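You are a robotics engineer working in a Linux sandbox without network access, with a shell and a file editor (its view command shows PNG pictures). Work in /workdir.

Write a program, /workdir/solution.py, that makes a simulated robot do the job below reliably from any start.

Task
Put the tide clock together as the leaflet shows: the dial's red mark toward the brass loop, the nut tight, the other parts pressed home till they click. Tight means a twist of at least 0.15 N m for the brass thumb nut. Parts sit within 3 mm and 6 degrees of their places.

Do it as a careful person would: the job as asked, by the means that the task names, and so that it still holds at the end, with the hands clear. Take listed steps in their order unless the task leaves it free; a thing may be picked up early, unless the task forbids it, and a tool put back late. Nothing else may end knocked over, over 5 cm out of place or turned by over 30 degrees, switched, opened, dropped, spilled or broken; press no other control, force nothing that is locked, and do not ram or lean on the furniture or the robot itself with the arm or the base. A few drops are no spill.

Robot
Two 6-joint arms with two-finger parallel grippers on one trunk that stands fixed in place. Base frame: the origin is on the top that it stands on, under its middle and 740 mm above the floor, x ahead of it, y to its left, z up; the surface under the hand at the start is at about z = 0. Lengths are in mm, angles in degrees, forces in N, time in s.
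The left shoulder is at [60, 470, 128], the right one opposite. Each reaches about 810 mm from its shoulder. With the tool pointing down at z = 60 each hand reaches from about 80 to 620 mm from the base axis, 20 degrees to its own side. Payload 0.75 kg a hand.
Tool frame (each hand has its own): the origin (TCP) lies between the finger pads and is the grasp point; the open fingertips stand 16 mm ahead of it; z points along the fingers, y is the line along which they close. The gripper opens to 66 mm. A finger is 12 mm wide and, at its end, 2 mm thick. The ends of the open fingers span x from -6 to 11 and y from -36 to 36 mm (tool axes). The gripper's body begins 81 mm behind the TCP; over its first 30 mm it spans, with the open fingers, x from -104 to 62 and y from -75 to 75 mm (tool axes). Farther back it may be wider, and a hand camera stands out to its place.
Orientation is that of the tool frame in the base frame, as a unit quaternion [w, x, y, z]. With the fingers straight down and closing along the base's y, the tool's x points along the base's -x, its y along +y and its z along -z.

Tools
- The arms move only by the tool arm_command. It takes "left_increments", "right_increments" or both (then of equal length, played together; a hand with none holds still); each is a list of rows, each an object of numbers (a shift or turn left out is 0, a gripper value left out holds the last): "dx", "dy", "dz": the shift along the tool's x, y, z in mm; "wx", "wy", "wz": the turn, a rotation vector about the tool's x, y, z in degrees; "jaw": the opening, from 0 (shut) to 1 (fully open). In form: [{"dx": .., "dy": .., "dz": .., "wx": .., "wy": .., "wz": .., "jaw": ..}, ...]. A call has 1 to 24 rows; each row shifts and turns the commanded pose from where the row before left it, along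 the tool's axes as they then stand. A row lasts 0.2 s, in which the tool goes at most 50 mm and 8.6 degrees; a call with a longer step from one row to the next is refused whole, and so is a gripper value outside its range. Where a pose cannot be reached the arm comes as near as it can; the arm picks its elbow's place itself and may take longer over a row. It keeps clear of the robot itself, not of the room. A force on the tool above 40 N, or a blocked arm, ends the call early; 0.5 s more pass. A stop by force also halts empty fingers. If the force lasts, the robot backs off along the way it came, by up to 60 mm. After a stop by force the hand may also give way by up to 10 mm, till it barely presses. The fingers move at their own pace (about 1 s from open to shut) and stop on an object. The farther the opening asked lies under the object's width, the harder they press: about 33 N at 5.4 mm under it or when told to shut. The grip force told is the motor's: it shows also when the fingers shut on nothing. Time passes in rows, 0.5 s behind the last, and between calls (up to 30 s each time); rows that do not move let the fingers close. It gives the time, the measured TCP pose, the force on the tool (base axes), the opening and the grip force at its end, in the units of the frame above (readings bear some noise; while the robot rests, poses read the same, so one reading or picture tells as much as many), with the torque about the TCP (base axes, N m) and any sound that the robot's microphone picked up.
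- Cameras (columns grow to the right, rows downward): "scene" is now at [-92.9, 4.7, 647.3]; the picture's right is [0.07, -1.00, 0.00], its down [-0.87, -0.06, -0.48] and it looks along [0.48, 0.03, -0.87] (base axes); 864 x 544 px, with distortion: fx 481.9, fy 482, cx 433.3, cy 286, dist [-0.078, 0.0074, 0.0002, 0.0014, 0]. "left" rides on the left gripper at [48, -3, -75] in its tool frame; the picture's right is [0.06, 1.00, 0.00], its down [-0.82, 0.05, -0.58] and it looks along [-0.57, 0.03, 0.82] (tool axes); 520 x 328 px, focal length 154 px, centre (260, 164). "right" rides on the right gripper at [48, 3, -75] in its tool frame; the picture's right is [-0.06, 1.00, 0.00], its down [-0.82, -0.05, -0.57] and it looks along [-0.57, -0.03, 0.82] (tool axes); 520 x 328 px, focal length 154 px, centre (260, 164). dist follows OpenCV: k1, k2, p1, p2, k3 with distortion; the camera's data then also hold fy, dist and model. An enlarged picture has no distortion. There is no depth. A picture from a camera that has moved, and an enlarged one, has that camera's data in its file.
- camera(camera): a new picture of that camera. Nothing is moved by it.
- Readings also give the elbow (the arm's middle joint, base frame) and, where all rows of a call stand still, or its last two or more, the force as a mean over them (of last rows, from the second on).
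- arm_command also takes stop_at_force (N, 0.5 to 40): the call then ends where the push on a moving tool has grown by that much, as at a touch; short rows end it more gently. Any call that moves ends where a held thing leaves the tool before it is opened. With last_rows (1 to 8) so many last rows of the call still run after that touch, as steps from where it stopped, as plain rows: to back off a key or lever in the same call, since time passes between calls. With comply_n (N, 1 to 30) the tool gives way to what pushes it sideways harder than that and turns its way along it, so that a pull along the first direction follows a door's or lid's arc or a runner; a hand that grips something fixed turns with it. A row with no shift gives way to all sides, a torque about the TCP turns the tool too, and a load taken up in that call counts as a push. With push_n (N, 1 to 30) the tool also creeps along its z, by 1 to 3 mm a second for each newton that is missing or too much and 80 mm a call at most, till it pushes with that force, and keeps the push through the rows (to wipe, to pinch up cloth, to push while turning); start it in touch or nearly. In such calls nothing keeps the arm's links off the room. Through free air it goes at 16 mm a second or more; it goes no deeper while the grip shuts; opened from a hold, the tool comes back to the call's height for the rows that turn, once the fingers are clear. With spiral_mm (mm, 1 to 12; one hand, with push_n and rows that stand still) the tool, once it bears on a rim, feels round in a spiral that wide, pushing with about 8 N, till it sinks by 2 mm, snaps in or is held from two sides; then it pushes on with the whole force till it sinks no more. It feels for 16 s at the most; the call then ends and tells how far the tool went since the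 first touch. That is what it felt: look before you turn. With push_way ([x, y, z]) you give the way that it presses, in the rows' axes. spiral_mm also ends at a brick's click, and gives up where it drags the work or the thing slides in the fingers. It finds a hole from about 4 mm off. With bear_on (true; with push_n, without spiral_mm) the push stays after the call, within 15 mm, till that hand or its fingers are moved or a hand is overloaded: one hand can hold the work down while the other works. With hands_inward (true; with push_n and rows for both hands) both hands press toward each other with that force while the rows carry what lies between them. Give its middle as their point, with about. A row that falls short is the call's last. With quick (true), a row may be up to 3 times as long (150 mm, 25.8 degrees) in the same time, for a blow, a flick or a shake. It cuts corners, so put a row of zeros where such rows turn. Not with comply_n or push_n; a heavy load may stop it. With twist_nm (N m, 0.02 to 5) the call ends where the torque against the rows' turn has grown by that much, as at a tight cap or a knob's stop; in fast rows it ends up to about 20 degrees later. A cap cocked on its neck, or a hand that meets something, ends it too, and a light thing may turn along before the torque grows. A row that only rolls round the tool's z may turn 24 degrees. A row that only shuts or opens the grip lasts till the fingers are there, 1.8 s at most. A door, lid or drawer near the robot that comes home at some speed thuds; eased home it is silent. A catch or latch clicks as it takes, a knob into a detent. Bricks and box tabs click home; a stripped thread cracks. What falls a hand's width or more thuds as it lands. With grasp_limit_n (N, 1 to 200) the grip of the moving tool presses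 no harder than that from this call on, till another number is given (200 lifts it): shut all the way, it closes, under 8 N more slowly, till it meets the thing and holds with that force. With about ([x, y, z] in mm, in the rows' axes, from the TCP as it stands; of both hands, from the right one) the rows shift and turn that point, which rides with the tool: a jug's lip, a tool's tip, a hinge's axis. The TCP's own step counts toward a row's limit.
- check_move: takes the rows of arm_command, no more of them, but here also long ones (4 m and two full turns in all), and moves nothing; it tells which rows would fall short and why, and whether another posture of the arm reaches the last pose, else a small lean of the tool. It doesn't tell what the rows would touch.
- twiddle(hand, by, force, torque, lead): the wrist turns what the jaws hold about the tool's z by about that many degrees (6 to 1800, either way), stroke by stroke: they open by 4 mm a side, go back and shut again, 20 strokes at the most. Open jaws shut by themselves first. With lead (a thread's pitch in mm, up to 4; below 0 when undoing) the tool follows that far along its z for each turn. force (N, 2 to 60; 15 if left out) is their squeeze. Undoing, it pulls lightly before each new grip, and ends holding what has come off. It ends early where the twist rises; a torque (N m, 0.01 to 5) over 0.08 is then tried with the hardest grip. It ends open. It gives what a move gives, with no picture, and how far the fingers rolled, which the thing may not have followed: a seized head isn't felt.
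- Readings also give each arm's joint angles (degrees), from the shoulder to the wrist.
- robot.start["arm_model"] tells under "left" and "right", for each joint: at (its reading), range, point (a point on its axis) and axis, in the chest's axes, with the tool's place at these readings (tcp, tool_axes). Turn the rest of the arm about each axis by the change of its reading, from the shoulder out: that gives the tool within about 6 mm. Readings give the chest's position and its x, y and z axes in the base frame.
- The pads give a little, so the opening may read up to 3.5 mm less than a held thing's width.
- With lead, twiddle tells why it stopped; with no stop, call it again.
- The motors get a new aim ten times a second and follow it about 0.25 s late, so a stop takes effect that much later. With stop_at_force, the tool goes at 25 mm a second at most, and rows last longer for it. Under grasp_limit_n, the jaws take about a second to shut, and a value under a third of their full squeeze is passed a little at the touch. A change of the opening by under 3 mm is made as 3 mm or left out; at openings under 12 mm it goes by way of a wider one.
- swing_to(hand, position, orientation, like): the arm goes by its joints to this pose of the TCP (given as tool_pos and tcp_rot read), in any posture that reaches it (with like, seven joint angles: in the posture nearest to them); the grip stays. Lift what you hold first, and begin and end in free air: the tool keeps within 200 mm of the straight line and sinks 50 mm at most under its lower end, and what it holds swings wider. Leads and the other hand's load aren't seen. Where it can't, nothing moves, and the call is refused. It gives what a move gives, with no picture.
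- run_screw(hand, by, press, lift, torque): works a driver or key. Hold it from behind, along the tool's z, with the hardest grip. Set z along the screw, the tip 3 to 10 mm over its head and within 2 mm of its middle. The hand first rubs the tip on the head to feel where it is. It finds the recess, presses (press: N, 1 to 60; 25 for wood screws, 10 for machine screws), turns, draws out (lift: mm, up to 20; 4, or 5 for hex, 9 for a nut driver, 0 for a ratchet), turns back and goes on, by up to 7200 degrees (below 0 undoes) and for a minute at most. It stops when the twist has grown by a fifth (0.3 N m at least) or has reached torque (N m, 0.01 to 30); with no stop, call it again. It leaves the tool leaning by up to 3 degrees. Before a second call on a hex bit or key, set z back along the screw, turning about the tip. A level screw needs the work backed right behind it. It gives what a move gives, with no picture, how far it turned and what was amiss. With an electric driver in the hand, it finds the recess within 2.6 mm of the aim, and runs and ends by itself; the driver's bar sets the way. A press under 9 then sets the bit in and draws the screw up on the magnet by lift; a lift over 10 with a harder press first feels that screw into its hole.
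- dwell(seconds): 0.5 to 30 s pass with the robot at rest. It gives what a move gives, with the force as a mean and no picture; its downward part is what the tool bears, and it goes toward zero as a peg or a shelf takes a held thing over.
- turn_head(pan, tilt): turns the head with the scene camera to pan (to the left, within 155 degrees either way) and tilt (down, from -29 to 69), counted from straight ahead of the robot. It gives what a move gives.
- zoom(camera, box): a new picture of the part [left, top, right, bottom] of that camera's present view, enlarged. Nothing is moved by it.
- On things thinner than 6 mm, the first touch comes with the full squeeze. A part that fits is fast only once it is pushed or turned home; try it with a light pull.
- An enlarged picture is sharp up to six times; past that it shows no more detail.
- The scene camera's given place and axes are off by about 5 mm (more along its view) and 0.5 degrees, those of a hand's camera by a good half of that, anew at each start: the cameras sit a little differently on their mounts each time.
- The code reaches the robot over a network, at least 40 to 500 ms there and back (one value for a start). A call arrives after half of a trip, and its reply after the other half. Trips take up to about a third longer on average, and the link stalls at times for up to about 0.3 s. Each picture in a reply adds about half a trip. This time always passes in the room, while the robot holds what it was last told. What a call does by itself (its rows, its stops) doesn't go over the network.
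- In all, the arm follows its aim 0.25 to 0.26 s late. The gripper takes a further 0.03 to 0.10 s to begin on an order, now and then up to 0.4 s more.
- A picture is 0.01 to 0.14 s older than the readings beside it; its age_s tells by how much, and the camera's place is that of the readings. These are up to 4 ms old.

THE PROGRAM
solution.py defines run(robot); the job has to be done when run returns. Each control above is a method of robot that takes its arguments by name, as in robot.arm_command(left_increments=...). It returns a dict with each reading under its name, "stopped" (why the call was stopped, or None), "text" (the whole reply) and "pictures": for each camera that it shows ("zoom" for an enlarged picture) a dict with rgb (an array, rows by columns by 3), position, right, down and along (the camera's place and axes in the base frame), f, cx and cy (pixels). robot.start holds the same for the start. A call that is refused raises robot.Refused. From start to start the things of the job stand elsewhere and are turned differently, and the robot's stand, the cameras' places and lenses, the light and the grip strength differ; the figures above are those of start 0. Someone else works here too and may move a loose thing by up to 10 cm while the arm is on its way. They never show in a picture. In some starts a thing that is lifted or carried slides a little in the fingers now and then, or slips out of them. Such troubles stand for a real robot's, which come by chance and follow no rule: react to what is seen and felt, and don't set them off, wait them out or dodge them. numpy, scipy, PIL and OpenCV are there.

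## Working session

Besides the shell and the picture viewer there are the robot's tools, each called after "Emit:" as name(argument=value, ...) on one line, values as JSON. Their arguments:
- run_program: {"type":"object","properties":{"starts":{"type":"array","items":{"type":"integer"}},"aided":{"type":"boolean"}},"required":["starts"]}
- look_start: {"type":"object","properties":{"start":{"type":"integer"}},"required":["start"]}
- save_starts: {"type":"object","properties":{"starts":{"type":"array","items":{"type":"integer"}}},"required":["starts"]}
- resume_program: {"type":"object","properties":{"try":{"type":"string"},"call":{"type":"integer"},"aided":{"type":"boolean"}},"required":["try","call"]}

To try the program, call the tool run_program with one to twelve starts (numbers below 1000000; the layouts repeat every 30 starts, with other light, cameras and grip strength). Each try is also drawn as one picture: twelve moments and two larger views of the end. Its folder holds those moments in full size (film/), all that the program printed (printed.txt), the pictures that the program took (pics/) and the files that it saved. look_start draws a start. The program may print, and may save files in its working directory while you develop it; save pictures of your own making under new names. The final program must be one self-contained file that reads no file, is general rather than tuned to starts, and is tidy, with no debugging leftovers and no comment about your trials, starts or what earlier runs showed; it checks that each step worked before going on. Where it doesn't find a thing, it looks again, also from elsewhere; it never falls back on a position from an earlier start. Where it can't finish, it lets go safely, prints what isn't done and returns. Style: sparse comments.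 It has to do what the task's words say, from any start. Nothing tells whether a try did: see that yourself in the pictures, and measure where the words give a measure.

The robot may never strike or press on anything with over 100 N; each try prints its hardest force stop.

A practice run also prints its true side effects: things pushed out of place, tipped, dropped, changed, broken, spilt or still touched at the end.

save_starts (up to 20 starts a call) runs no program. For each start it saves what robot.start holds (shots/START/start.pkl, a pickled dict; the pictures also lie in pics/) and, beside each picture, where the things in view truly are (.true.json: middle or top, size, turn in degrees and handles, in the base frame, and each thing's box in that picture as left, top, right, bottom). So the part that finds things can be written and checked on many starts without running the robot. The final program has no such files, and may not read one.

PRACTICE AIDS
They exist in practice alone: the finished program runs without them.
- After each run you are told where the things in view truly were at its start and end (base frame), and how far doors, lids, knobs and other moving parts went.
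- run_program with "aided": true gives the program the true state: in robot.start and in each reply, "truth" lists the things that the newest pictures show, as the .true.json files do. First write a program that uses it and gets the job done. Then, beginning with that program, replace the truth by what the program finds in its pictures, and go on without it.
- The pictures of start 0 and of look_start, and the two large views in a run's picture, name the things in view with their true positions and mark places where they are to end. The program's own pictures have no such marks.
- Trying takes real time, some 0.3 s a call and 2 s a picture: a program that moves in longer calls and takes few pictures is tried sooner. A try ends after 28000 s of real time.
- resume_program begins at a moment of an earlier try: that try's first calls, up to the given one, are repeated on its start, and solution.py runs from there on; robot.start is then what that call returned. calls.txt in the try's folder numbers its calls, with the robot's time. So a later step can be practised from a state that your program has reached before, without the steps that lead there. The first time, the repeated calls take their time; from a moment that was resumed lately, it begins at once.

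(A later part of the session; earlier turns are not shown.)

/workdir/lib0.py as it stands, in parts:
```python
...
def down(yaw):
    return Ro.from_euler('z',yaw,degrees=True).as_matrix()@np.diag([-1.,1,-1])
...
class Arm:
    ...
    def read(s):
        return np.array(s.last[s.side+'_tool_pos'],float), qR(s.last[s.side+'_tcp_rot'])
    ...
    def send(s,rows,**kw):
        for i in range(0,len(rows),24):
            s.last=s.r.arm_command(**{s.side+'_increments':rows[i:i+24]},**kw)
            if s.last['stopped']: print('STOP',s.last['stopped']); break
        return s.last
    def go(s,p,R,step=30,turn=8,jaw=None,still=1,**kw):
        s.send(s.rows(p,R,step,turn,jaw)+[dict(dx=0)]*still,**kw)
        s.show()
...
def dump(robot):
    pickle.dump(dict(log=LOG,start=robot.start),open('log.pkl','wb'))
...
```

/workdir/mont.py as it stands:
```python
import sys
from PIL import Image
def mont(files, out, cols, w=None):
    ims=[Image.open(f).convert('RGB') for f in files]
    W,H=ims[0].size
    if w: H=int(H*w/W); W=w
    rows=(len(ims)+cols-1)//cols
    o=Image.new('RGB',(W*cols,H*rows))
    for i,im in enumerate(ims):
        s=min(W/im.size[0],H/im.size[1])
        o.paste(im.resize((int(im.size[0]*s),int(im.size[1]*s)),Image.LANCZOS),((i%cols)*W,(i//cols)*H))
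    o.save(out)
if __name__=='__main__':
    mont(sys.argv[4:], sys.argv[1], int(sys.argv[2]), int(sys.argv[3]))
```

Emit:
run_program(starts=[0], aided=true)

```text
start 0: the program ran to its end; ended at 79 s after 87 calls; force stops 0; side effects: none; picture: runs/005_start0/film.png
truly, at the start (base frame, mm): tide clock case middle [371.0, 64.0, 21.0], turned -87.0 degrees; tide dial middle [378.0, 294.0, 6.0], turned -119.0 degrees; clock cell middle [201.0, 32.0, 7.0], turned 15.0 degrees; clock movement middle [200.0, 293.0, 23.0], turned 37.0 degrees; brass thumb nut middle [216.0, 166.0, 4.0], turned -1.0 degrees; red clock hand middle [118.0, -179.0, 6.0], turned -65.0 degrees; blue clock rim middle [376.0, -156.0, 9.0], turned -80.0 degrees; cell cradle middle [205.0, -65.0, 7.0], turned -90.0 degrees; green hopper middle [405.0, -325.0, 25.0], turned -90.0 degrees; white sleeve middle [310.0, -340.0, 11.0], turned -90.0 degrees; leaflet middle [589.0, 70.0, 133.0], turned -90.0 degrees; grounds tray middle [210.0, -359.0, 19.0], turned -180.0 degrees; cone burr middle [320.0, -420.0, 13.0], turned -90.0 degrees; ring burr middle [410.0, -420.0, 10.0], turned -90.0 degrees
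truly, at the end (base frame, mm): tide clock case middle [371.0, 64.0, 21.0], turned -87.0 degrees; tide dial middle [378.0, 294.0, 6.0], turned -119.0 degrees; clock cell middle [201.0, 32.0, 7.0], turned 15.0 degrees; clock movement middle [200.0, 293.0, 23.0], turned 37.0 degrees; brass thumb nut middle [216.0, 166.0, 4.0], turned -1.0 degrees; red clock hand middle [118.0, -179.0, 6.0], turned -65.0 degrees; blue clock rim middle [376.0, -156.0, 9.0], turned -80.0 degrees; leaflet middle [589.0, 70.0, 133.0], turned -90.0 degrees; cell cradle middle [205.0, -65.0, 7.0], turned -90.0 degrees; white sleeve middle [310.0, -340.0, 11.0], turned -90.0 degrees; grounds tray middle [210.0, -359.0, 19.0], turned -180.0 degrees; green hopper middle [405.0, -325.0, 25.0], turned -90.0 degrees; cone burr middle [320.0, -420.0, 13.0], turned -90.0 degrees; ring burr middle [410.0, -420.0, 10.0], turned -90.0 degrees; table mill box middle [370.0, -540.0, 95.0], turned -90.0 degrees
 0.0, 90.1, 52.6]
dict_keys(['stopped', 'text', 'taken', 'truth', 'pictures'])
 left t 48.6 cmd [371.  64. 100.] err [ 0.5 -3.   5.8] [-0.6 -0.5 -0.1] F [1.2, -1.2, 2.2] T [0.05, 0.0, -0.01] w 66.0 0.0 q [52.7, 33.2, 0.0, 64.7, 0.0, 81.4, 52.6]
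dict_keys(['stopped', 'text', 'taken', 'truth', 'pictures'])
 left t 50.7 cmd [371.  64.  70.] err [-0.8 -1.3  6.3] [-0.6 -0.5 -0.1] F [0.3, -0.6, 1.3] T [0.0, 0.02, 0.03] w 66.0 0.1 q [52.7, 34.0, 0.0, 69.0, 0.0, 76.3, 52.6]
dict_keys(['stopped', 'text', 'taken', 'truth', 'pictures'])
 left t 52.9 cmd [411.  64.  70.] err [0.  1.6 1.1] [0.1 0.1 0.1] F [-3.4, 5.3, -0.6] T [-0.02, -0.03, 0.06] w 66.0 0.1 q [49.1, 40.4, 0.0, 58.7, 0.0, 81.1, 49.2]
dict_keys(['stopped', 'text', 'taken', 'truth', 'pictures'])
 left t 56.4 cmd [371.  64. 100.] err [ 1.2  0.4 -8.2] [ 0.8  0.6 -0.1] F [-0.1, -1.4, -0.4] T [-0.02, -0.01, -0.05] w 66.0 0.1 q [52.4, 34.6, 0.0, 64.9, 0.0, 81.4, 112.2]
dict_keys(['stopped', 'text', 'taken', 'truth', 'pictures'])
 left t 61.3 cmd [371.  64. 100.] err [ 1.4  0.  -7.3] [0.7 0.5 0.4] F [2.5, -3.3, 0.4] T [0.06, 0.01, 0.06] w 66.0 0.1 q [52.4, 34.5, 0.0, 64.9, 0.0, 81.4, -7.2]
dict_keys(['stopped', 'text', 'taken', 'truth', 'pictures'])
 left t 64.3 cmd [371.  64. 100.] err [ 1.5 -0.2 -6.9] [0.5 0.4 0.5] F [0.5, -0.6, 0.0] T [-0.03, -0.06, 0.05] w 66.0 0.0 q [52.4, 34.5, 0.0, 64.9, 0.0, 81.3, -47.1]
 left t 66.0 cmd [371.  64. 100.] err [ 1.6 -0.2 -7. ] [0.6 0.4 0.6] F [2.8, -3.3, -0.4] T [0.03, -0.03, 0.0] w 66.0 0.1 q [52.4, 34.4, 0.0, 64.9, -0.1, 81.3, -77.0]
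dict_keys(['stopped', 'text', 'taken', 'truth', 'pictures'])
 left t 69.3 cmd [371.  64. 100.] err [ 1.7 -0.1 -6.2] [0.6 0.3 0.6] F [1.1, -1.9, -0.6] T [0.02, 0.06, 0.02] w 66.0 0.1 q [52.4, 34.4, 0.0, 64.9, -0.1, 81.3, -127.0]
dict_keys(['stopped', 'text', 'taken', 'truth', 'pictures'])
 left t 71.8 cmd [371.  64. 100.] err [ 1.7 -0.3 -5.9] [0.5 0.3 0.6] F [1.0, -1.5, -0.1] T [0.0, 0.03, 0.04] w 66.0 0.1 q [52.5, 34.3, 0.0, 64.9, -0.2, 81.3, -127.0]
 left t 74.0 cmd [371.  64. 100.] err [ 1.3  0.6 -5.5] [0.7 0.3 0.6] F [0.4, 1.7, -1.7] T [-0.05, -0.04, 0.03] w 33.0 0.1 q [52.5, 34.3, 0.0, 64.9, -0.2, 81.6, -127.0]
 left t 76.2 cmd [371.  64. 100.] err [ 1.4 -0.6 -5.1] [0.3 0.3 0.3] F [1.5, -0.8, -0.6] T [0.04, 0.02, 0.0] w 12.9 0.1 q [52.5, 34.3, 0.0, 64.9, 0.0, 81.4, -127.2]
 left t 78.2 cmd [371.  64. 100.] err [ 1.2 -0.4 -4.8] [0.5 0.5 0.2] F [0.4, 0.3, -0.3] T [-0.04, -0.03, 0.04] w 0.0 25.9 q [52.5, 34.3, 0.0, 64.8, 0.0, 81.5, -127.4]
```

```bash
cd /workdir; cut -c1-170 runs/005_start0/printed.txt | head -48; ls runs/005_start0 ; cd runs/005_start0/pics; python3 ../../../mont.py /workdir/v/a.png 4 480 $(ls *_left.png | tail -n +2)
```

```text
 right t 2.0 cmd [ 250. -250.  250.] err [-0.9  2.1 -1.1] [ 0.3 -0.  -0. ] F [1.4, 1.9, 1.2] T [-0.01, -0.01, -0.01] w 66.0 0.0 q [49.4, -12.9, 0.0, 100.0, 0.3, 92.6, 49.
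 left t 4.0 cmd [371.  64. 150.] err [0.7 2.1 2.3] [ 0.5  0.1 -0.3] F [-3.6, 4.4, -0.9] T [0.03, 0.05, -0.06] w 66.0 0.1 q [52.5, 32.6, 0.0, 56.9, -0.2, 91.1, 52.1]
zero left t 5.3 cmd [371.  64. 150.] err [0.8 1.9 2.4] [ 0.5  0.  -0.3] F [-2.8, 3.2, -1.8] T [0.0, 0.04, 0.0] w 66.0 0.0 q [52.5, 32.6, 0.0, 56.8, -0.3, 91.1, 52.1]
zero left t 6.6 cmd [371.  64. 150.] err [0.8 1.8 2.5] [ 0.5  0.  -0.3] F [-2.8, 3.2, -1.4] T [-0.01, 0.03, -0.04] w 66.0 0.0 q [52.5, 32.6, 0.0, 56.8, -0.3, 91.1, 52.1]
 left t 7.5 cmd [372.  64. 150.] err [0.4 0.5 1. ] [ 0.5  0.  -0.3] F [-3.2, 3.7, -2.0] T [-0.01, 0.03, -0.03] w 66.0 0.0 q [52.5, 32.9, 0.0, 56.4, -0.3, 91.1, 52.1]
 left t 8.4 cmd [373.  64. 150.] err [-0.4  0.2  0.6] [ 0.5  0.  -0.3] F [-4.0, 4.1, -1.0] T [0.0, 0.05, -0.02] w 66.0 0.0 q [52.5, 33.1, 0.0, 56.3, -0.3, 91.1, 52.1]
 left t 9.4 cmd [374.  64. 150.] err [-1.6  0.   0.4] [ 0.3  0.  -0.3] F [-2.8, 2.4, -1.0] T [0.03, -0.04, -0.04] w 66.0 0.1 q [52.5, 33.1, 0.0, 56.3, -0.2, 91.0, 52.1]
 left t 10.3 cmd [375.  64. 150.] err [-2.6 -0.4  0. ] [ 0.3  0.2 -0.2] F [-3.3, 4.1, -1.7] T [0.01, -0.05, -0.03] w 66.0 0.1 q [52.4, 33.2, 0.0, 56.2, 0.0, 91.0, 52.2]
 left t 11.3 cmd [376.  64. 150.] err [-3.1 -0.3 -0.3] [ 0.3  0.2 -0.2] F [-3.9, 5.1, -2.3] T [-0.04, -0.07, 0.04] w 66.0 0.1 q [52.4, 33.2, 0.0, 56.1, 0.0, 91.0, 52.2]
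 left t 12.3 cmd [377.  64. 150.] err [-2.4 -0.5  0.7] [ 0.2  0.2 -0. ] F [-2.7, 1.3, -1.0] T [0.03, 0.03, 0.03] w 66.0 0.1 q [52.3, 33.4, 0.0, 55.7, 0.0, 91.2, 52.2]
 left t 13.2 cmd [376.  64. 150.] err [-1.1 -0.9  0.7] [ 0.1  0.1 -0. ] F [-1.6, 2.1, -0.2] T [0.02, 0.03, 0.05] w 66.0 0.1 q [52.2, 33.4, 0.0, 55.7, 0.0, 91.1, 52.2]
 left t 14.1 cmd [375.  64. 150.] err [ 0.  -1.1  0.5] [ 0.  0. -0.] F [-1.6, 2.0, 0.4] T [0.02, 0.05, 0.0] w 66.0 0.0 q [52.2, 33.4, 0.0, 55.7, 0.0, 91.0, 52.2]
 left t 15.0 cmd [374.  64. 150.] err [ 1.1 -1.3  0.4] [ 0.  0. -0.] F [-0.6, 0.0, 0.3] T [0.05, 0.01, -0.01] w 66.0 0.1 q [52.2, 33.4, 0.0, 55.6, 0.0, 90.9, 52.2]
 left t 15.9 cmd [373.  64. 150.] err [ 2.1 -1.  -1.4] [ 0.1  0.1 -0. ] F [2.5, -2.0, 0.5] T [0.03, 0.04, -0.04] w 66.0 0.2 q [52.3, 33.4, 0.0, 56.0, 0.0, 90.7, 52.2]
 left t 16.9 cmd [372.  64. 150.] err [ 2.7 -0.6 -3.1] [ 0.2  0.1 -0. ] F [4.4, -4.2, 1.3] T [0.06, -0.01, 0.05] w 66.0 0.1 q [52.3, 33.4, 0.0, 56.4, 0.0, 90.4, 52.2]
 left t 17.8 cmd [371.  64. 150.] err [ 3.5 -0.7 -3.1] [ 0.2  0.1 -0.1] F [1.9, -2.4, 0.8] T [0.01, 0.01, -0.03] w 66.0 0.0 q [52.3, 33.4, 0.0, 56.4, 0.0, 90.4, 52.2]
 left t 18.7 cmd [370.  64. 150.] err [ 4.1 -0.4 -4.4] [ 0.3  0.2 -0.1] F [3.9, -3.1, 1.6] T [0.0, 0.06, -0.01] w 66.0 0.1 q [52.3, 33.4, 0.0, 56.7, 0.0, 90.3, 52.2]
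 left t 19.6 cmd [369.  64. 150.] err [ 3.6 -0.5 -6.3] [ 0.5  0.3 -0.1] F [4.0, -4.4, 1.1] T [0.03, 0.03, -0.08] w 66.0 0.1 q [52.4, 33.4, 0.0, 57.1, 0.0, 90.2, 52.3]
 left t 20.5 cmd [369.  65. 150.] err [ 3.2 -0.9 -7.6] [ 0.6  0.3 -0.1] F [4.2, -4.0, 1.2] T [0.03, 0.04, -0.07] w 66.0 0.0 q [52.4, 33.4, 0.0, 57.4, 0.0, 90.0, 52.3]
 left t 21.4 cmd [369.  66. 150.] err [ 2.1 -0.7 -8.3] [ 0.6  0.5 -0.1] F [3.8, -5.0, 0.9] T [0.07, 0.01, -0.02] w 66.0 0.1 q [52.4, 33.0, 0.0, 58.1, 0.0, 89.7, 52.3]
 left t 22.4 cmd [369.  67. 150.] err [ 2.  -1.6 -8.3] [ 0.6  0.5 -0.1] F [4.3, -4.4, 0.6] T [0.03, 0.02, -0.05] w 66.0 0.0 q [52.4, 32.9, 0.0, 58.2, 0.0, 89.7, 52.3]
 left t 23.3 cmd [369.  68. 150.] err [ 1.6 -2.2 -8.5] [ 0.6  0.5 -0.1] F [4.5, -5.3, 0.3] T [0.05, 0.02, 0.0] w 66.0 0.0 q [52.4, 32.8, 0.0, 58.5, 0.0, 89.5, 52.3]
 left t 24.2 cmd [369.  69. 150.] err [ 1.5 -3.  -8.5] [ 0.6  0.5 -0.1] F [4.9, -4.2, 0.3] T [0.02, 0.04, 0.01] w 66.0 0.1 q [52.4, 32.8, 0.0, 58.5, 0.0, 89.5, 52.3]
 left t 25.1 cmd [369.  70. 150.] err [ 0.8 -3.2 -7. ] [ 0.6  0.3 -0.1] F [4.0, -5.7, 1.6] T [0.04, 0.02, 0.01] w 66.0 0.1 q [52.4, 32.4, 0.0, 58.9, 0.0, 89.4, 52.3]
 left t 26.0 cmd [369.  69. 150.] err [ 0.7 -2.1 -7.2] [ 0.6  0.3 -0.1] F [3.2, -3.8, 1.2] T [0.03, 0.0, -0.02] w 66.0 0.0 q [52.4, 32.4, 0.0, 59.0, 0.0, 89.4, 52.3]
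 left t 26.9 cmd [369.  68. 150.] err [ 0.7 -1.1 -7.1] [ 0.6  0.3 -0.1] F [1.4, -1.8, 0.0] T [-0.02, 0.0, -0.05] w 66.0 0.1 q [52.4, 32.3, 0.0, 59.0, 0.0, 89.4, 52.3]
 left t 27.8 cmd [369.  67. 150.] err [ 0.1  0.7 -6.9] [ 0.7  0.5 -0.1] F [-0.3, 1.9, -1.6] T [-0.02, -0.01, -0.03] w 66.0 0.0 q [52.4, 32.3, 0.0, 59.0, 0.0, 89.6, 52.3]
 left t 28.8 cmd [369.  66. 150.] err [ 0.   1.8 -6.6] [ 0.8  0.6 -0.1] F [-2.2, 2.5, -2.5] T [-0.07, -0.03, 0.0] w 66.0 0.0 q [52.5, 32.3, 0.0, 59.0, 0.0, 89.7, 52.3]
 left t 29.7 cmd [369.  65. 150.] err [ 0.3  2.2 -5.2] [ 0.6  0.5 -0.1] F [-1.4, 2.3, -2.3] T [-0.04, -0.01, -0.06] w 66.0 0.0 q [52.5, 32.3, 0.0, 58.7, 0.0, 89.8, 52.3]
 left t 30.6 cmd [369.  64. 150.] err [ 0.4  1.6 -2.2] [ 0.5  0.3 -0.1] F [-2.3, 3.8, -1.9] T [-0.02, -0.03, -0.06] w 66.0 0.0 q [52.6, 32.3, 0.0, 58.1, 0.0, 90.0, 52.4]
 left t 31.5 cmd [369.  63. 150.] err [ 0.2  2.1 -1.3] [ 0.3  0.2 -0.1] F [-3.2, 4.3, -0.9] T [-0.06, -0.04, -0.05] w 66.0 0.0 q [52.6, 32.3, 0.0, 58.0, 0.0, 90.0, 52.5]
 left t 32.4 cmd [369.  62. 150.] err [0.9 2.3 0.4] [ 0.   0.  -0.1] F [-3.0, 5.0, -1.8] T [-0.04, -0.03, -0.04] w 66.0 0.1 q [52.6, 32.3, 0.0, 57.6, 0.0, 90.2, 52.5]
 left t 33.3 cmd [369.  62. 151.] err [0.9 1.6 0.6] [ 0.   0.  -0.1] F [-3.4, 5.0, -2.2] T [-0.04, -0.03, -0.03] w 66.0 0.0 q [52.6, 32.5, 0.0, 57.1, 0.0, 90.5, 52.5]
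 left t 34.2 cmd [369.  62. 152.] err [1.  1.3 0.2] [ 0.1  0.  -0.1] F [-3.4, 4.2, -2.0] T [-0.05, -0.01, -0.05] w 66.0 0.0 q [52.7, 32.5, 0.0, 56.9, 0.0, 90.7, 52.5]
 left t 35.2 cmd [369.  62. 153.] err [ 0.9  1.4 -0.3] [ 0.1  0.  -0.1] F [-3.2, 5.0, -1.7] T [-0.06, -0.05, -0.04] w 66.0 0.1 q [52.7, 32.5, 0.0, 56.8, 0.0, 90.8, 52.5]
 left t 36.1 cmd [369.  62. 154.] err [ 0.8  1.7 -1.1] [ 0.1  0.1 -0.1] F [-2.5, 4.2, -1.8] T [-0.01, 0.0, -0.01] w 66.0 0.2 q [52.7, 32.6, 0.0, 56.7, 0.0, 90.9, 52.5]
 left t 37.0 cmd [369.  62. 155.] err [ 0.8  2.  -1. ] [ 0.2  0.1 -0.1] F [-3.5, 4.8, -1.4] T [-0.05, -0.04, -0.01] w 66.0 0.0 q [52.7, 32.6, 0.0, 56.5, 0.0, 91.2, 52.5]
 left t 37.9 cmd [369.  62. 156.] err [ 0.4  1.8 -1. ] [ 0.3  0.2 -0.1] F [-3.3, 4.5, -2.3] T [-0.05, -0.02, -0.02] w 66.0 0.1 q [52.7, 32.6, 0.0, 56.3, 0.0, 91.5, 52.5]
 left t 38.8 cmd [369.  62. 155.] err [0.5 1.6 0.2] [ 0.2  0.1 -0.1] F [-1.6, 1.4, -0.2] T [0.02, 0.07, -0.05] w 66.0 0.1 q [52.7, 32.6, 0.0, 56.2, 0.0, 91.5, 52.5]
 left t 39.7 cmd [369.  62. 154.] err [0.9 1.3 1.1] [ 0.1  0.  -0.1] F [0.0, 2.9, -0.2] T [0.08, -0.01, -0.03] w 66.0 0.0 q [52.7, 32.6, 0.0, 56.2, 0.0, 91.3, 52.5]
 left t 40.6 cmd [369.  62. 153.] err [0.9 1.2 2.1] [ 0.1  0.  -0.1] F [-0.9, 2.0, -1.1] T [0.02, 0.04, -0.01] w 66.0 0.0 q [52.7, 32.6, 0.0, 56.2, 0.0, 91.3, 52.5]
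 left t 41.5 cmd [369.  62. 152.] err [1.7 0.  3.1] [-0.2 -0.2 -0.1] F [0.8, -0.7, 1.9] T [0.04, 0.06, -0.02] w 66.0 0.1 q [52.7, 32.6, 0.0, 56.2, 0.0, 90.9, 52.6]
 left t 42.5 cmd [369.  62. 151.] err [ 2.1 -0.5  3.9] [-0.5 -0.3 -0.1] F [0.4, -1.6, 1.8] T [0.04, 0.0, -0.05] w 66.0 0.0 q [52.7, 32.6, 0.0, 56.3, 0.0, 90.7, 52.6]
 left t 43.4 cmd [369.  62. 150.] err [ 2.2 -0.5  4.8] [-0.5 -0.5 -0.1] F [-0.3, -0.4, 1.8] T [0.03, 0.0, -0.03] w 66.0 0.1 q [52.7, 32.6, 0.0, 56.3, 0.0, 90.5, 52.6]
 left t 44.3 cmd [369.  62. 149.] err [ 2.2 -0.8  3.5] [-0.3 -0.3 -0.1] F [0.9, -1.7, 0.5] T [0.02, 0.01, -0.02] w 66.0 0.0 q [52.7, 32.6, 0.0, 56.7, 0.0, 90.2, 52.6]
 left t 45.2 cmd [369.  62. 148.] err [ 2.3 -1.   4.3] [-0.3 -0.3 -0.1] F [1.0, -0.4, 1.3] T [0.01, 0.03, -0.04] w 66.0 0.0 q [52.7, 32.6, 0.0, 56.7, 0.0, 90.1, 52.6]
 left t 46.3 cmd [371.  64. 150.] err [ 0.2 -2.9  2.1] [-0.3 -0.3 -0.1] F [0.8, -1.0, 1.3] T [0.01, 0.0, -0.01] w 66.0 0.0 q [52.7, 32.6, 0.0, 56.7, 0.0, 90.1, 52.6]
dict_keys(['stopped', 'text', 'taken', 'truth', 'pictures'])
calls.txt
film
film.png
log.pkl
pics
printed.txt
solution.py
```

View /workdir/v/a.png

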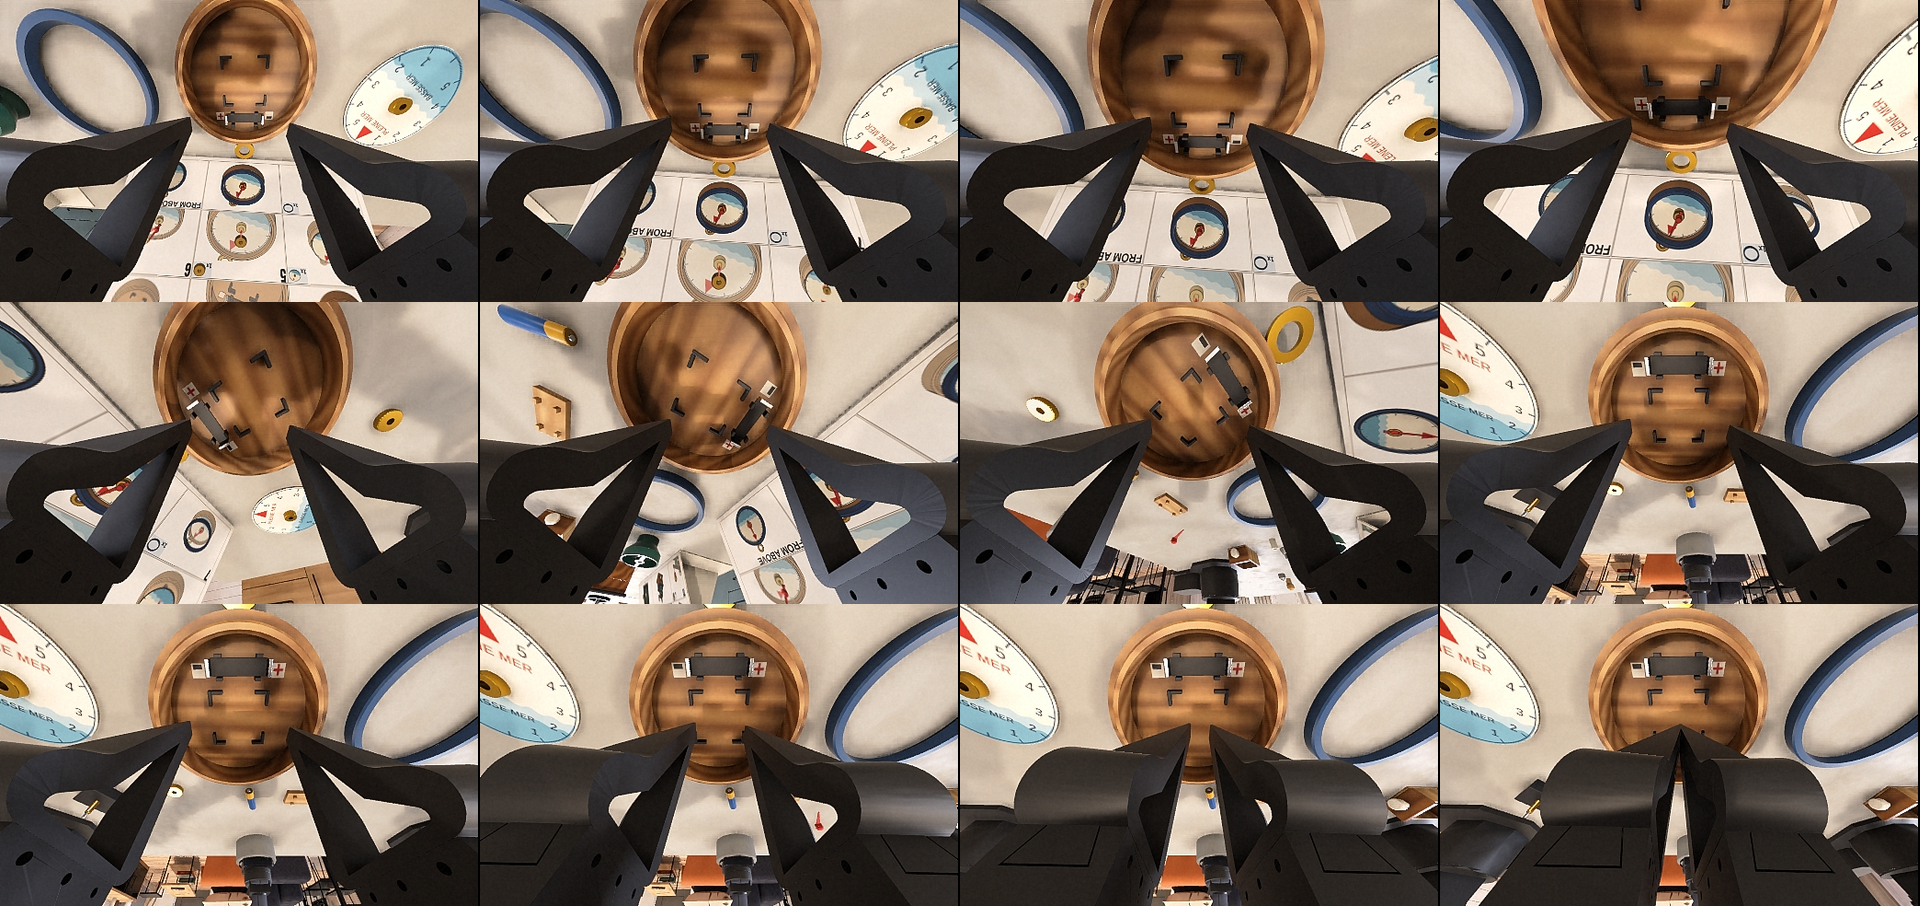

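```bash
cd /workdir; cat > kin.py <<'EOF'
import numpy as np
from scipy.spatial.transform import Rotation as Ro
IDX=[0,1,3,4,5,6]
def rot(v): return Ro.from_rotvec(v).as_matrix()
def qR(q): return Ro.from_quat([q[1],q[2],q[3],q[0]]).as_matrix()
class Kin:
    def __init__(s,start,side):
        m=start['arm_model'][side]
        s.at=np.radians(np.array(m['at'])[IDX]); s.pt=np.array(m['point'])[IDX]+np.array(start['chest position']); s.ax=np.array(m['axis'])[IDX]
        s.ax/=np.linalg.norm(s.ax,axis=1)[:,None]
        s.tcp=np.array(m['tcp'])+np.array(start['chest position']); s.R=Ro.from_matrix(np.array(m['tool_axes']).T).as_matrix()
    def fk(s,q,jac=False):
        R=np.eye(3); t=np.zeros(3); A=[];P=[]
        for i in range(6):
            A.append(R@s.ax[i]); P.append(R@s.pt[i]+t)
            r=rot(s.ax[i]*(q[i]-s.at[i]))
            t=t+R@(s.pt[i]-r@s.pt[i]); R=R@r
        p=R@s.tcp+t
        if jac:
            A=np.array(A);P=np.array(P)
            return p,R@s.R,np.vstack([np.cross(A,p-P).T,A.T]),A,P
        return p,R@s.R
    def ik(s,p,R,q):
        q=np.array(q,float)
        for _ in range(30):
            p0,R0,J,_,_=s.fk(q,True)
            e=np.r_[p-p0,Ro.from_matrix(R@R0.T).as_rotvec()]
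            d=np.linalg.solve(J,e); q+=d*min(1,0.3/np.abs(d).max())
            if np.abs(d).max()<1e-7: break
        return q
EOF
python3 - <<'EOF'
import pickle,re,numpy as np
from kin import *
np.set_printoptions(precision=2,suppress=True,linewidth=160)
D=pickle.load(open('runs/005_start0/log.pkl','rb'))
for side in ['left','right']:
    K=Kin(D['start'],side)
    p,R,J,A,P=K.fk(np.zeros(6),True); print(p,R,A,P,sep='\n')
K=Kin(D['start'],'left')
for e in D['log']:
    if e['tag']=='full':
        r=e['read']; q=np.radians(np.array(r['left_joint angles'])[IDX]); p,R=K.fk(q)
        Rm=qR(r['left_tcp_rot']); pic=e['pic']
        C=np.array([pic['right'],pic['down'],pic['along']]).T
        print(p-r['left_tool_pos'], np.degrees(Ro.from_matrix(R@Rm.T).as_rotvec()), Rm.T@(pic['position']-r['left_tool_pos']), Ro.from_matrix(Rm.T@C).as_rotvec(degrees=True))
q=K.at
for l in open('runs/005_start0/printed.txt').read().split('\n')[1:46]:
    v=[np.array(x.replace(',',' ').split(),float) for x in re.findall(r'\[([^\]]*)\]',l)]
    Rc=np.diag([-1.,1,-1]); qc=K.ik(v[0],Rc,q); qm=K.ik(v[0]+v[1],rot(np.radians(v[2]))@Rc,q)
    print(np.degrees(qc)[[0,1,2,4]], np.degrees(qm)[[0,1,2,4]],np.degrees(qm-qc))
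EOF
cd runs/005_start0/pics; ls *zoom.png | head -8;  python3 ../../../mont.py /workdir/v/a.png 2 900 $(ls *_zoom.png | sed -n '3p;4p;15p;12p')
```

```text
[119.49 469.96 927.83]
[[ 1.  0. -0.]
 [-0.  1.  0.]
 [ 0. -0.  1.]]
[[ 0.  0. -1.]
 [-0.  1.  0.]
 [-0.  1. -0.]
 [-0. -0. -1.]
 [ 0.  1. -0.]
 [-0. -0. -1.]]
[[ 59.9  470.    80.  ]
 [ 59.9  470.   128.  ]
 [119.48 470.   428.06]
 [119.5  470.04 628.04]
 [119.46 470.02 728.07]
 [119.57 470.01 832.9 ]]
[ 119.35 -469.97  927.79]
[[ 1. -0. -0.]
 [ 0.  1. -0.]
 [ 0.  0.  1.]]
[[ 0.  0.  1.]
 [ 0.  1.  0.]
 [ 0.  1. -0.]
 [ 0. -0.  1.]
 [ 0.  1. -0.]
 [ 0.  0.  1.]]
[[  59.9  -470.     80.  ]
 [  59.9  -470.    128.  ]
 [ 119.45 -469.95  428.02]
 [ 119.39 -470.03  627.99]
 [ 119.42 -470.01  728.06]
 [ 119.47 -469.99  832.78]]
[0.16 0.12 0.53] [-0.13 -0.06  0.06] [ 47.54  -2.25 -75.67] [-28.05 -26.58  83.58]
[-0.24  0.36 -0.3 ] [ 0.02 -0.01  0.06] [ 47.49  -2.25 -75.56] [-28.09 -26.57  83.56]
[-0.04  0.1  -0.06] [ 0.02 -0.01  0.06] [ 47.1   -2.14 -75.16] [-28.11 -26.51  83.57]
[-0.54 -0.24 -0.39] [ 0.04 -0.03  0.03] [ 47.56  -2.35 -75.81] [-28.12 -26.58  83.58]
[ 0.25 -0.06  0.14] [-0.08 -0.08 -0.05] [ 47.02  -2.62 -75.8 ] [-27.93 -26.49  83.63]
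[-0.02  0.14  0.13] [-0.1  -0.06  0.04] [ 48.14  -2.35 -75.58] [-28.21 -26.53  83.63]
[0.21 0.31 0.72] [-0.07 -0.07  0.07] [ 48.22  -3.18 -75.91] [-28.2  -26.36  83.63]
[ 0.12  0.29 -0.08] [-0.03 -0.01  0.06] [ 47.58  -3.58 -75.65] [-28.05 -26.32  83.64]
[52.53 32.53 57.32 90.17] [52.41 32.62 56.72 91.14] [-0.12  0.1  -0.6  -0.23  0.96 -0.42]
[52.53 32.53 57.32 90.17] [52.45 32.63 56.7  91.1 ] [-0.08  0.1  -0.63 -0.31  0.92 -0.39]
[52.53 32.53 57.32 90.17] [52.46 32.65 56.64 91.13] [-0.07  0.12 -0.68 -0.31  0.96 -0.38]
[52.44 32.69 57.05 90.29] [52.49 33.01 56.31 91.1 ] [ 0.05  0.32 -0.74 -0.31  0.82 -0.25]
[52.35 32.85 56.78 90.4 ] [52.49 33.11 56.22 91.09] [ 0.14  0.26 -0.56 -0.31  0.69 -0.16]
[52.26 33.01 56.51 90.51] [52.48 32.97 56.5  90.8 ] [ 0.21 -0.04 -0.01 -0.18  0.29 -0.09]
[52.18 33.17 56.23 90.63] [52.44 33.16 56.24 90.98] [ 0.27 -0.01  0.01 -0.02  0.36  0.07]
[52.09 33.33 55.95 90.74] [52.39 33.22 56.19 90.97] [ 0.3  -0.11  0.25 -0.03  0.22  0.1 ]
[52.   33.5  55.67 90.86] [52.23 33.47 55.57 91.26] [ 0.23 -0.02 -0.09  0.04  0.4   0.23]
[52.09 33.33 55.95 90.74] [52.24 33.47 55.57 91.12] [ 0.15  0.14 -0.38  0.02  0.38  0.15]
[52.18 33.17 56.23 90.63] [52.25 33.4  55.73 90.89] [ 0.08  0.23 -0.5   0.    0.26  0.08]
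[52.26 33.01 56.51 90.51] [52.26 33.46 55.65 90.91] [-0.01  0.45 -0.85 -0.    0.4  -0.01]
[52.35 32.85 56.78 90.4 ] [52.23 33.52 55.89 90.75] [-0.12  0.67 -0.89  0.02  0.35 -0.12]
[52.44 32.69 57.05 90.29] [52.26 33.44 56.35 90.45] [-0.18  0.76 -0.7  -0.04  0.17 -0.18]
[52.53 32.53 57.32 90.17] [52.28 33.43 56.37 90.44] [-0.25  0.9  -0.95 -0.04  0.27 -0.35]
[52.62 32.37 57.59 90.06] [52.29 33.43 56.62 90.33] [-0.33  1.06 -0.97 -0.03  0.27 -0.43]
[52.71 32.21 57.86 89.95] [52.45 33.42 57.01 90.18] [-0.26  1.2  -0.85 -0.07  0.23 -0.36]
[52.64 32.01 58.21 89.81] [52.47 33.3  57.45 89.93] [-0.17  1.29 -0.75 -0.13  0.12 -0.27]
[52.57 31.81 58.55 89.67] [52.42 33.   58.11 89.7 ] [-0.15  1.19 -0.44  0.03  0.03 -0.25]
[52.5  31.6  58.89 89.53] [52.42 32.96 58.17 89.67] [-0.08  1.36 -0.72  0.03  0.14 -0.18]
[52.43 31.4  59.23 89.39] [52.43 32.82 58.45 89.53] [-0.    1.42 -0.78  0.03  0.14 -0.1 ]
[52.37 31.21 59.57 89.25] [52.43 32.76 58.55 89.49] [ 0.06  1.56 -1.02  0.03  0.24 -0.04]
[52.3  31.01 59.9  89.12] [52.5  32.38 58.92 89.39] [ 0.2   1.37 -0.98 -0.13  0.27  0.1 ]
[52.37 31.21 59.57 89.25] [52.5  32.34 59.02 89.32] [ 0.13  1.14 -0.55 -0.13  0.07  0.03]
[52.43 31.4  59.23 89.39] [52.5  32.34 59.   89.34] [ 0.06  0.94 -0.23 -0.13 -0.05 -0.03]
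[52.5  31.6  58.89 89.53] [52.46 32.27 59.09 89.53] [-0.04  0.66  0.2  -0.03 -0.   -0.14]
[52.57 31.81 58.55 89.67] [52.45 32.35 58.89 89.78] [-0.12  0.55  0.34 -0.01  0.12 -0.22]
[52.64 32.01 58.21 89.81] [52.45 32.32 58.68 89.81] [-0.19  0.31  0.47  0.03  0.   -0.29]
[52.71 32.21 57.86 89.95] [52.59 32.47 57.84 90.29] [-0.12  0.26 -0.02 -0.07  0.34 -0.22]
[52.78 32.42 57.51 90.1 ] [52.62 32.34 57.89 90.15] [-0.15 -0.08  0.38 -0.02  0.06 -0.25]
[52.84 32.63 57.16 90.24] [52.61 32.29 57.65 90.08] [-0.24 -0.33  0.49 -0.   -0.16 -0.34]
[52.84 32.63 56.96 90.43] [52.66 32.44 57.17 90.42] [-0.19 -0.19  0.21 -0.   -0.02 -0.29]
[52.84 32.63 56.77 90.63] [52.69 32.59 56.8  90.72] [-0.15 -0.04  0.03 -0.06  0.09 -0.25]
[52.84 32.63 56.57 90.82] [52.69 32.56 56.76 90.79] [-0.15 -0.08  0.19 -0.06 -0.03 -0.25]
[52.84 32.64 56.37 91.01] [52.65 32.53 56.76 90.87] [-0.19 -0.1   0.39  0.02 -0.14 -0.29]
[52.84 32.64 56.17 91.21] [52.65 32.55 56.53 91.17] [-0.19 -0.1   0.35 -0.04 -0.04 -0.29]
[52.84 32.65 55.97 91.4 ] [52.7  32.66 56.15 91.58] [-0.15  0.01  0.17 -0.02  0.18 -0.25]
[52.84 32.64 56.17 91.21] [52.71 32.59 56.23 91.43] [-0.14 -0.05  0.05 -0.04  0.22 -0.24]
[52.84 32.64 56.37 91.01] [52.7  32.59 56.25 91.27] [-0.14 -0.05 -0.12 -0.06  0.25 -0.25]
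[52.84 32.63 56.57 90.82] [52.71 32.61 56.21 91.28] [-0.14 -0.03 -0.36 -0.06  0.46 -0.24]
[52.84 32.63 56.77 90.63] [52.71 32.66 56.13 90.96] [-0.14  0.03 -0.64 -0.04  0.33 -0.24]
[52.84 32.63 56.96 90.43] [52.67 32.55 56.35 90.54] [-0.18 -0.08 -0.61  0.07  0.11 -0.28]
[52.84 32.63 57.16 90.24] [52.72 32.45 56.54 90.33] [-0.13 -0.17 -0.62 -0.09  0.09 -0.23]
[52.84 32.63 57.35 90.05] [52.72 32.76 56.44 90.4 ] [-0.12  0.14 -0.9  -0.06  0.34 -0.22]
[52.84 32.63 57.54 89.86] [52.73 32.82 56.38 90.4 ] [-0.11  0.2  -1.15 -0.06  0.54 -0.22]
057_zoom.png
058_zoom.png
062_zoom.png
063_zoom.png
066_zoom.png
067_zoom.png
070_zoom.png
071_zoom.png
```

View /workdir/v/a.png

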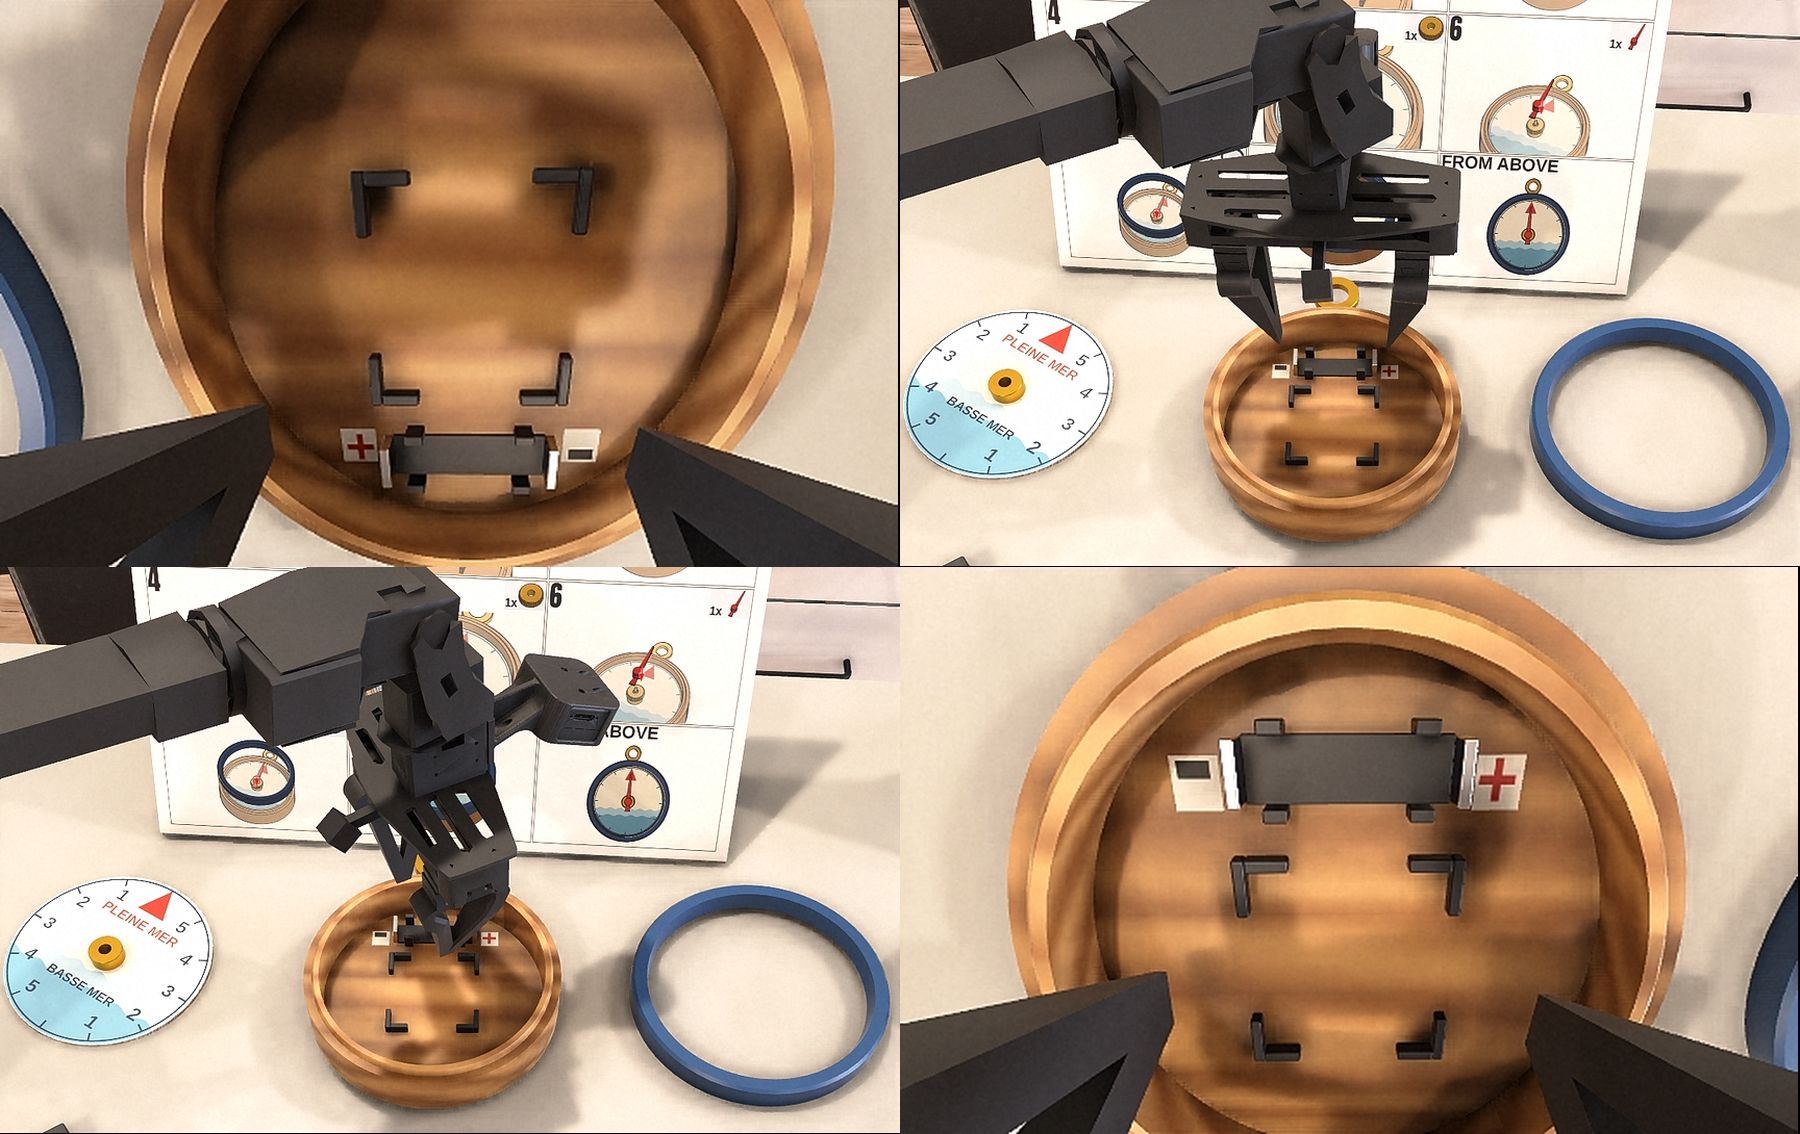

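```bash
cd /workdir; cat > e2.py <<'EOF'
def run(robot):
    L=Arm(robot,'left'); K=Kin(robot.start,'left')
    out=[]
    def rec(tag,qc):
        p,R=L.read(); qm=K.ik(p,R,qc)
        out.append(dict(tag=tag,t=L.last['time_s'],qc=qc.copy(),qm=qm,qr=np.radians(np.array(L.last['left_joint angles'])[IDX]),F=L.last['left_force'],T=L.last['left_ft_torque'],p=p))
    def goq(q,tag,still=0):
        p,R=K.fk(q); L.send(L.rows(p,R)+[dict(dx=0)]*still); rec(tag,q)
    for P in [(356,64,130),(250,300,130)]:
        L.go(P,down(0)); q0=K.ik(np.array(P,float),down(0),K.at); rec('arrive',q0)
        sg=np.array([1,1,-1,1,1,1])
        for a in list(np.arange(0.4,2.5,0.4))+list(np.arange(2,-2.5,-0.4))+list(np.arange(-2,0.1,0.4)):
            goq(q0+np.radians(a)*sg,'tri')
        for i in range(5):
            L.last=robot.dwell(seconds=0.5*2**i); rec('dwell',q0)
        for a in [3,0,-3,0,3,0,-3,0]:
            goq(q0+np.radians(a)*sg,'big',still=1)
            L.last=robot.dwell(seconds=0.5); rec('dw',q0+np.radians(a)*sg)
        amp=np.radians([0.4,1.4,1.4,0.4,0.8,0.5])*sg
        for a in [3,-3]:
            goq(q0+np.radians(a)*sg,'big',still=1)
            rows=[]
            for i in range(10):
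                for k in range(2):
                    rows+=L.rows(*K.fk(q0+amp*(1.3-0.1*i)*(-1)**i))
            rows+=L.rows(*K.fk(q0)); L.send(rows); rec('dither',q0)
    pickle.dump(out,open('log.pkl','wb'))
EOF
cat lib0.py kin.py e2.py > solution.py
```

```text
(no output)
```

Emit:
run_program(starts=[0,1])

```text
start 0: the program ran to its end; ended at 152 s after 100 calls; force stops 0; side effects: none; picture: runs/006_start0/film.png
truly, at the start (base frame, mm): tide clock case middle [371.0, 64.0, 21.0], turned -87.0 degrees; tide dial middle [378.0, 294.0, 6.0], turned -119.0 degrees; clock cell middle [201.0, 32.0, 7.0], turned 15.0 degrees; clock movement middle [200.0, 293.0, 23.0], turned 37.0 degrees; brass thumb nut middle [216.0, 166.0, 4.0], turned -1.0 degrees; red clock hand middle [118.0, -179.0, 6.0], turned -65.0 degrees; blue clock rim middle [376.0, -156.0, 9.0], turned -80.0 degrees; cell cradle middle [205.0, -65.0, 7.0], turned -90.0 degrees; green hopper middle [405.0, -325.0, 25.0], turned -90.0 degrees; white sleeve middle [310.0, -340.0, 11.0], turned -90.0 degrees; leaflet middle [589.0, 70.0, 133.0], turned -90.0 degrees; grounds tray middle [210.0, -359.0, 19.0], turned -180.0 degrees; cone burr middle [320.0, -420.0, 13.0], turned -90.0 degrees; ring burr middle [410.0, -420.0, 10.0], turned -90.0 degrees
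truly, at the end (base frame, mm): tide clock case middle [371.0, 64.0, 21.0], turned -87.0 degrees; tide dial middle [378.0, 294.0, 6.0], turned -119.0 degrees; clock cell middle [201.0, 32.0, 7.0], turned 15.0 degrees; clock movement middle [200.0, 293.0, 23.0], turned 37.0 degrees; brass thumb nut middle [216.0, 166.0, 4.0], turned -1.0 degrees; red clock hand middle [118.0, -179.0, 6.0], turned -65.0 degrees; blue clock rim middle [376.0, -156.0, 9.0], turned -80.0 degrees; cell cradle middle [205.0, -65.0, 7.0], turned -90.0 degrees; green hopper middle [405.0, -325.0, 25.0], turned -90.0 degrees; white sleeve middle [310.0, -340.0, 11.0], turned -90.0 degrees; leaflet middle [589.0, 70.0, 133.0], turned -90.0 degrees; grounds tray middle [210.0, -359.0, 19.0], turned -180.0 degrees; cone burr middle [320.0, -420.0, 13.0], turned -90.0 degrees; ring burr middle [410.0, -420.0, 10.0], turned -90.0 degrees
 left t 1.9 cmd [356.  64. 130.] err [0.9 3.6 0.1] [ 0.2  0.3 -0.2] F [-2.4, 3.8, -0.6] T [0.01, -0.02, -0.02] w 66.0 0.0 q [53.5, 30.4, 0.0, 64.8, 0.2, 85.3, 53.2]
 left t 79.0 cmd [250. 300. 130.] err [ 1.5 -4.1  1.4] [-0.3  0.1 -0.1] F [2.1, -1.6, 0.3] T [0.03, 0.05, 0.05] w 66.0 0.1 q [42.1, -15.7, 0.0, 125.5, 0.3, 70.1, 41.8]

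start 1: the program ran to its end; ended at 138 s after 100 calls; force stops 0; side effects: none; picture: runs/006_start1/film.png
truly, at the start (base frame, mm): tide clock case middle [397.0, 29.0, 21.0], turned -84.0 degrees; tide dial middle [421.0, 236.0, 6.0], turned -87.0 degrees; clock cell middle [212.0, 41.0, 7.0], turned -95.0 degrees; clock movement middle [204.0, 126.0, 23.0], turned -161.0 degrees; brass thumb nut middle [82.0, 247.0, 4.0], turned 74.0 degrees; red clock hand middle [161.0, -167.0, 6.0], turned -77.0 degrees; blue clock rim middle [397.0, -216.0, 9.0], turned -86.0 degrees; cell cradle middle [255.0, -115.0, 7.0], turned -90.0 degrees; leaflet middle [626.0, 49.0, 133.0], turned -88.0 degrees; white sleeve middle [360.0, -390.0, 11.0], turned -90.0 degrees; green hopper middle [455.0, -375.0, 25.0], turned -90.0 degrees; grounds tray middle [260.0, -409.0, 19.0], turned -180.0 degrees
truly, at the end (base frame, mm): tide clock case middle [397.0, 29.0, 21.0], turned -84.0 degrees; tide dial middle [421.0, 236.0, 6.0], turned -87.0 degrees; clock cell middle [212.0, 41.0, 7.0], turned -95.0 degrees; clock movement middle [204.0, 126.0, 23.0], turned -161.0 degrees; brass thumb nut middle [82.0, 247.0, 4.0], turned 74.0 degrees; red clock hand middle [161.0, -167.0, 6.0], turned -77.0 degrees; blue clock rim middle [397.0, -216.0, 9.0], turned -86.0 degrees; cell cradle middle [255.0, -115.0, 7.0], turned -90.0 degrees; leaflet middle [626.0, 49.0, 133.0], turned -88.0 degrees; white sleeve middle [360.0, -390.0, 11.0], turned -90.0 degrees; green hopper middle [455.0, -375.0, 25.0], turned -90.0 degrees; grounds tray middle [260.0, -409.0, 19.0], turned -180.0 degrees
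 left t 2.2 cmd [356.  64. 130.] err [ 0.   3.2 -0.7] [ 0.6  0.1 -0. ] F [-3.0, 4.1, -1.1] T [-0.03, -0.03, -0.06] w 66.1 0.1 q [53.8, 30.4, 0.0, 64.9, -0.3, 85.3, 53.7]
 left t 72.7 cmd [250. 300. 130.] err [ 0.7 -1.9 -0.2] [-0.2 -0.5 -0. ] F [1.8, -2.3, -0.7] T [-0.01, -0.05, 0.02] w 66.1 0.2 q [42.2, -16.2, 0.0, 126.4, -0.2, 69.4, 42.2]
```

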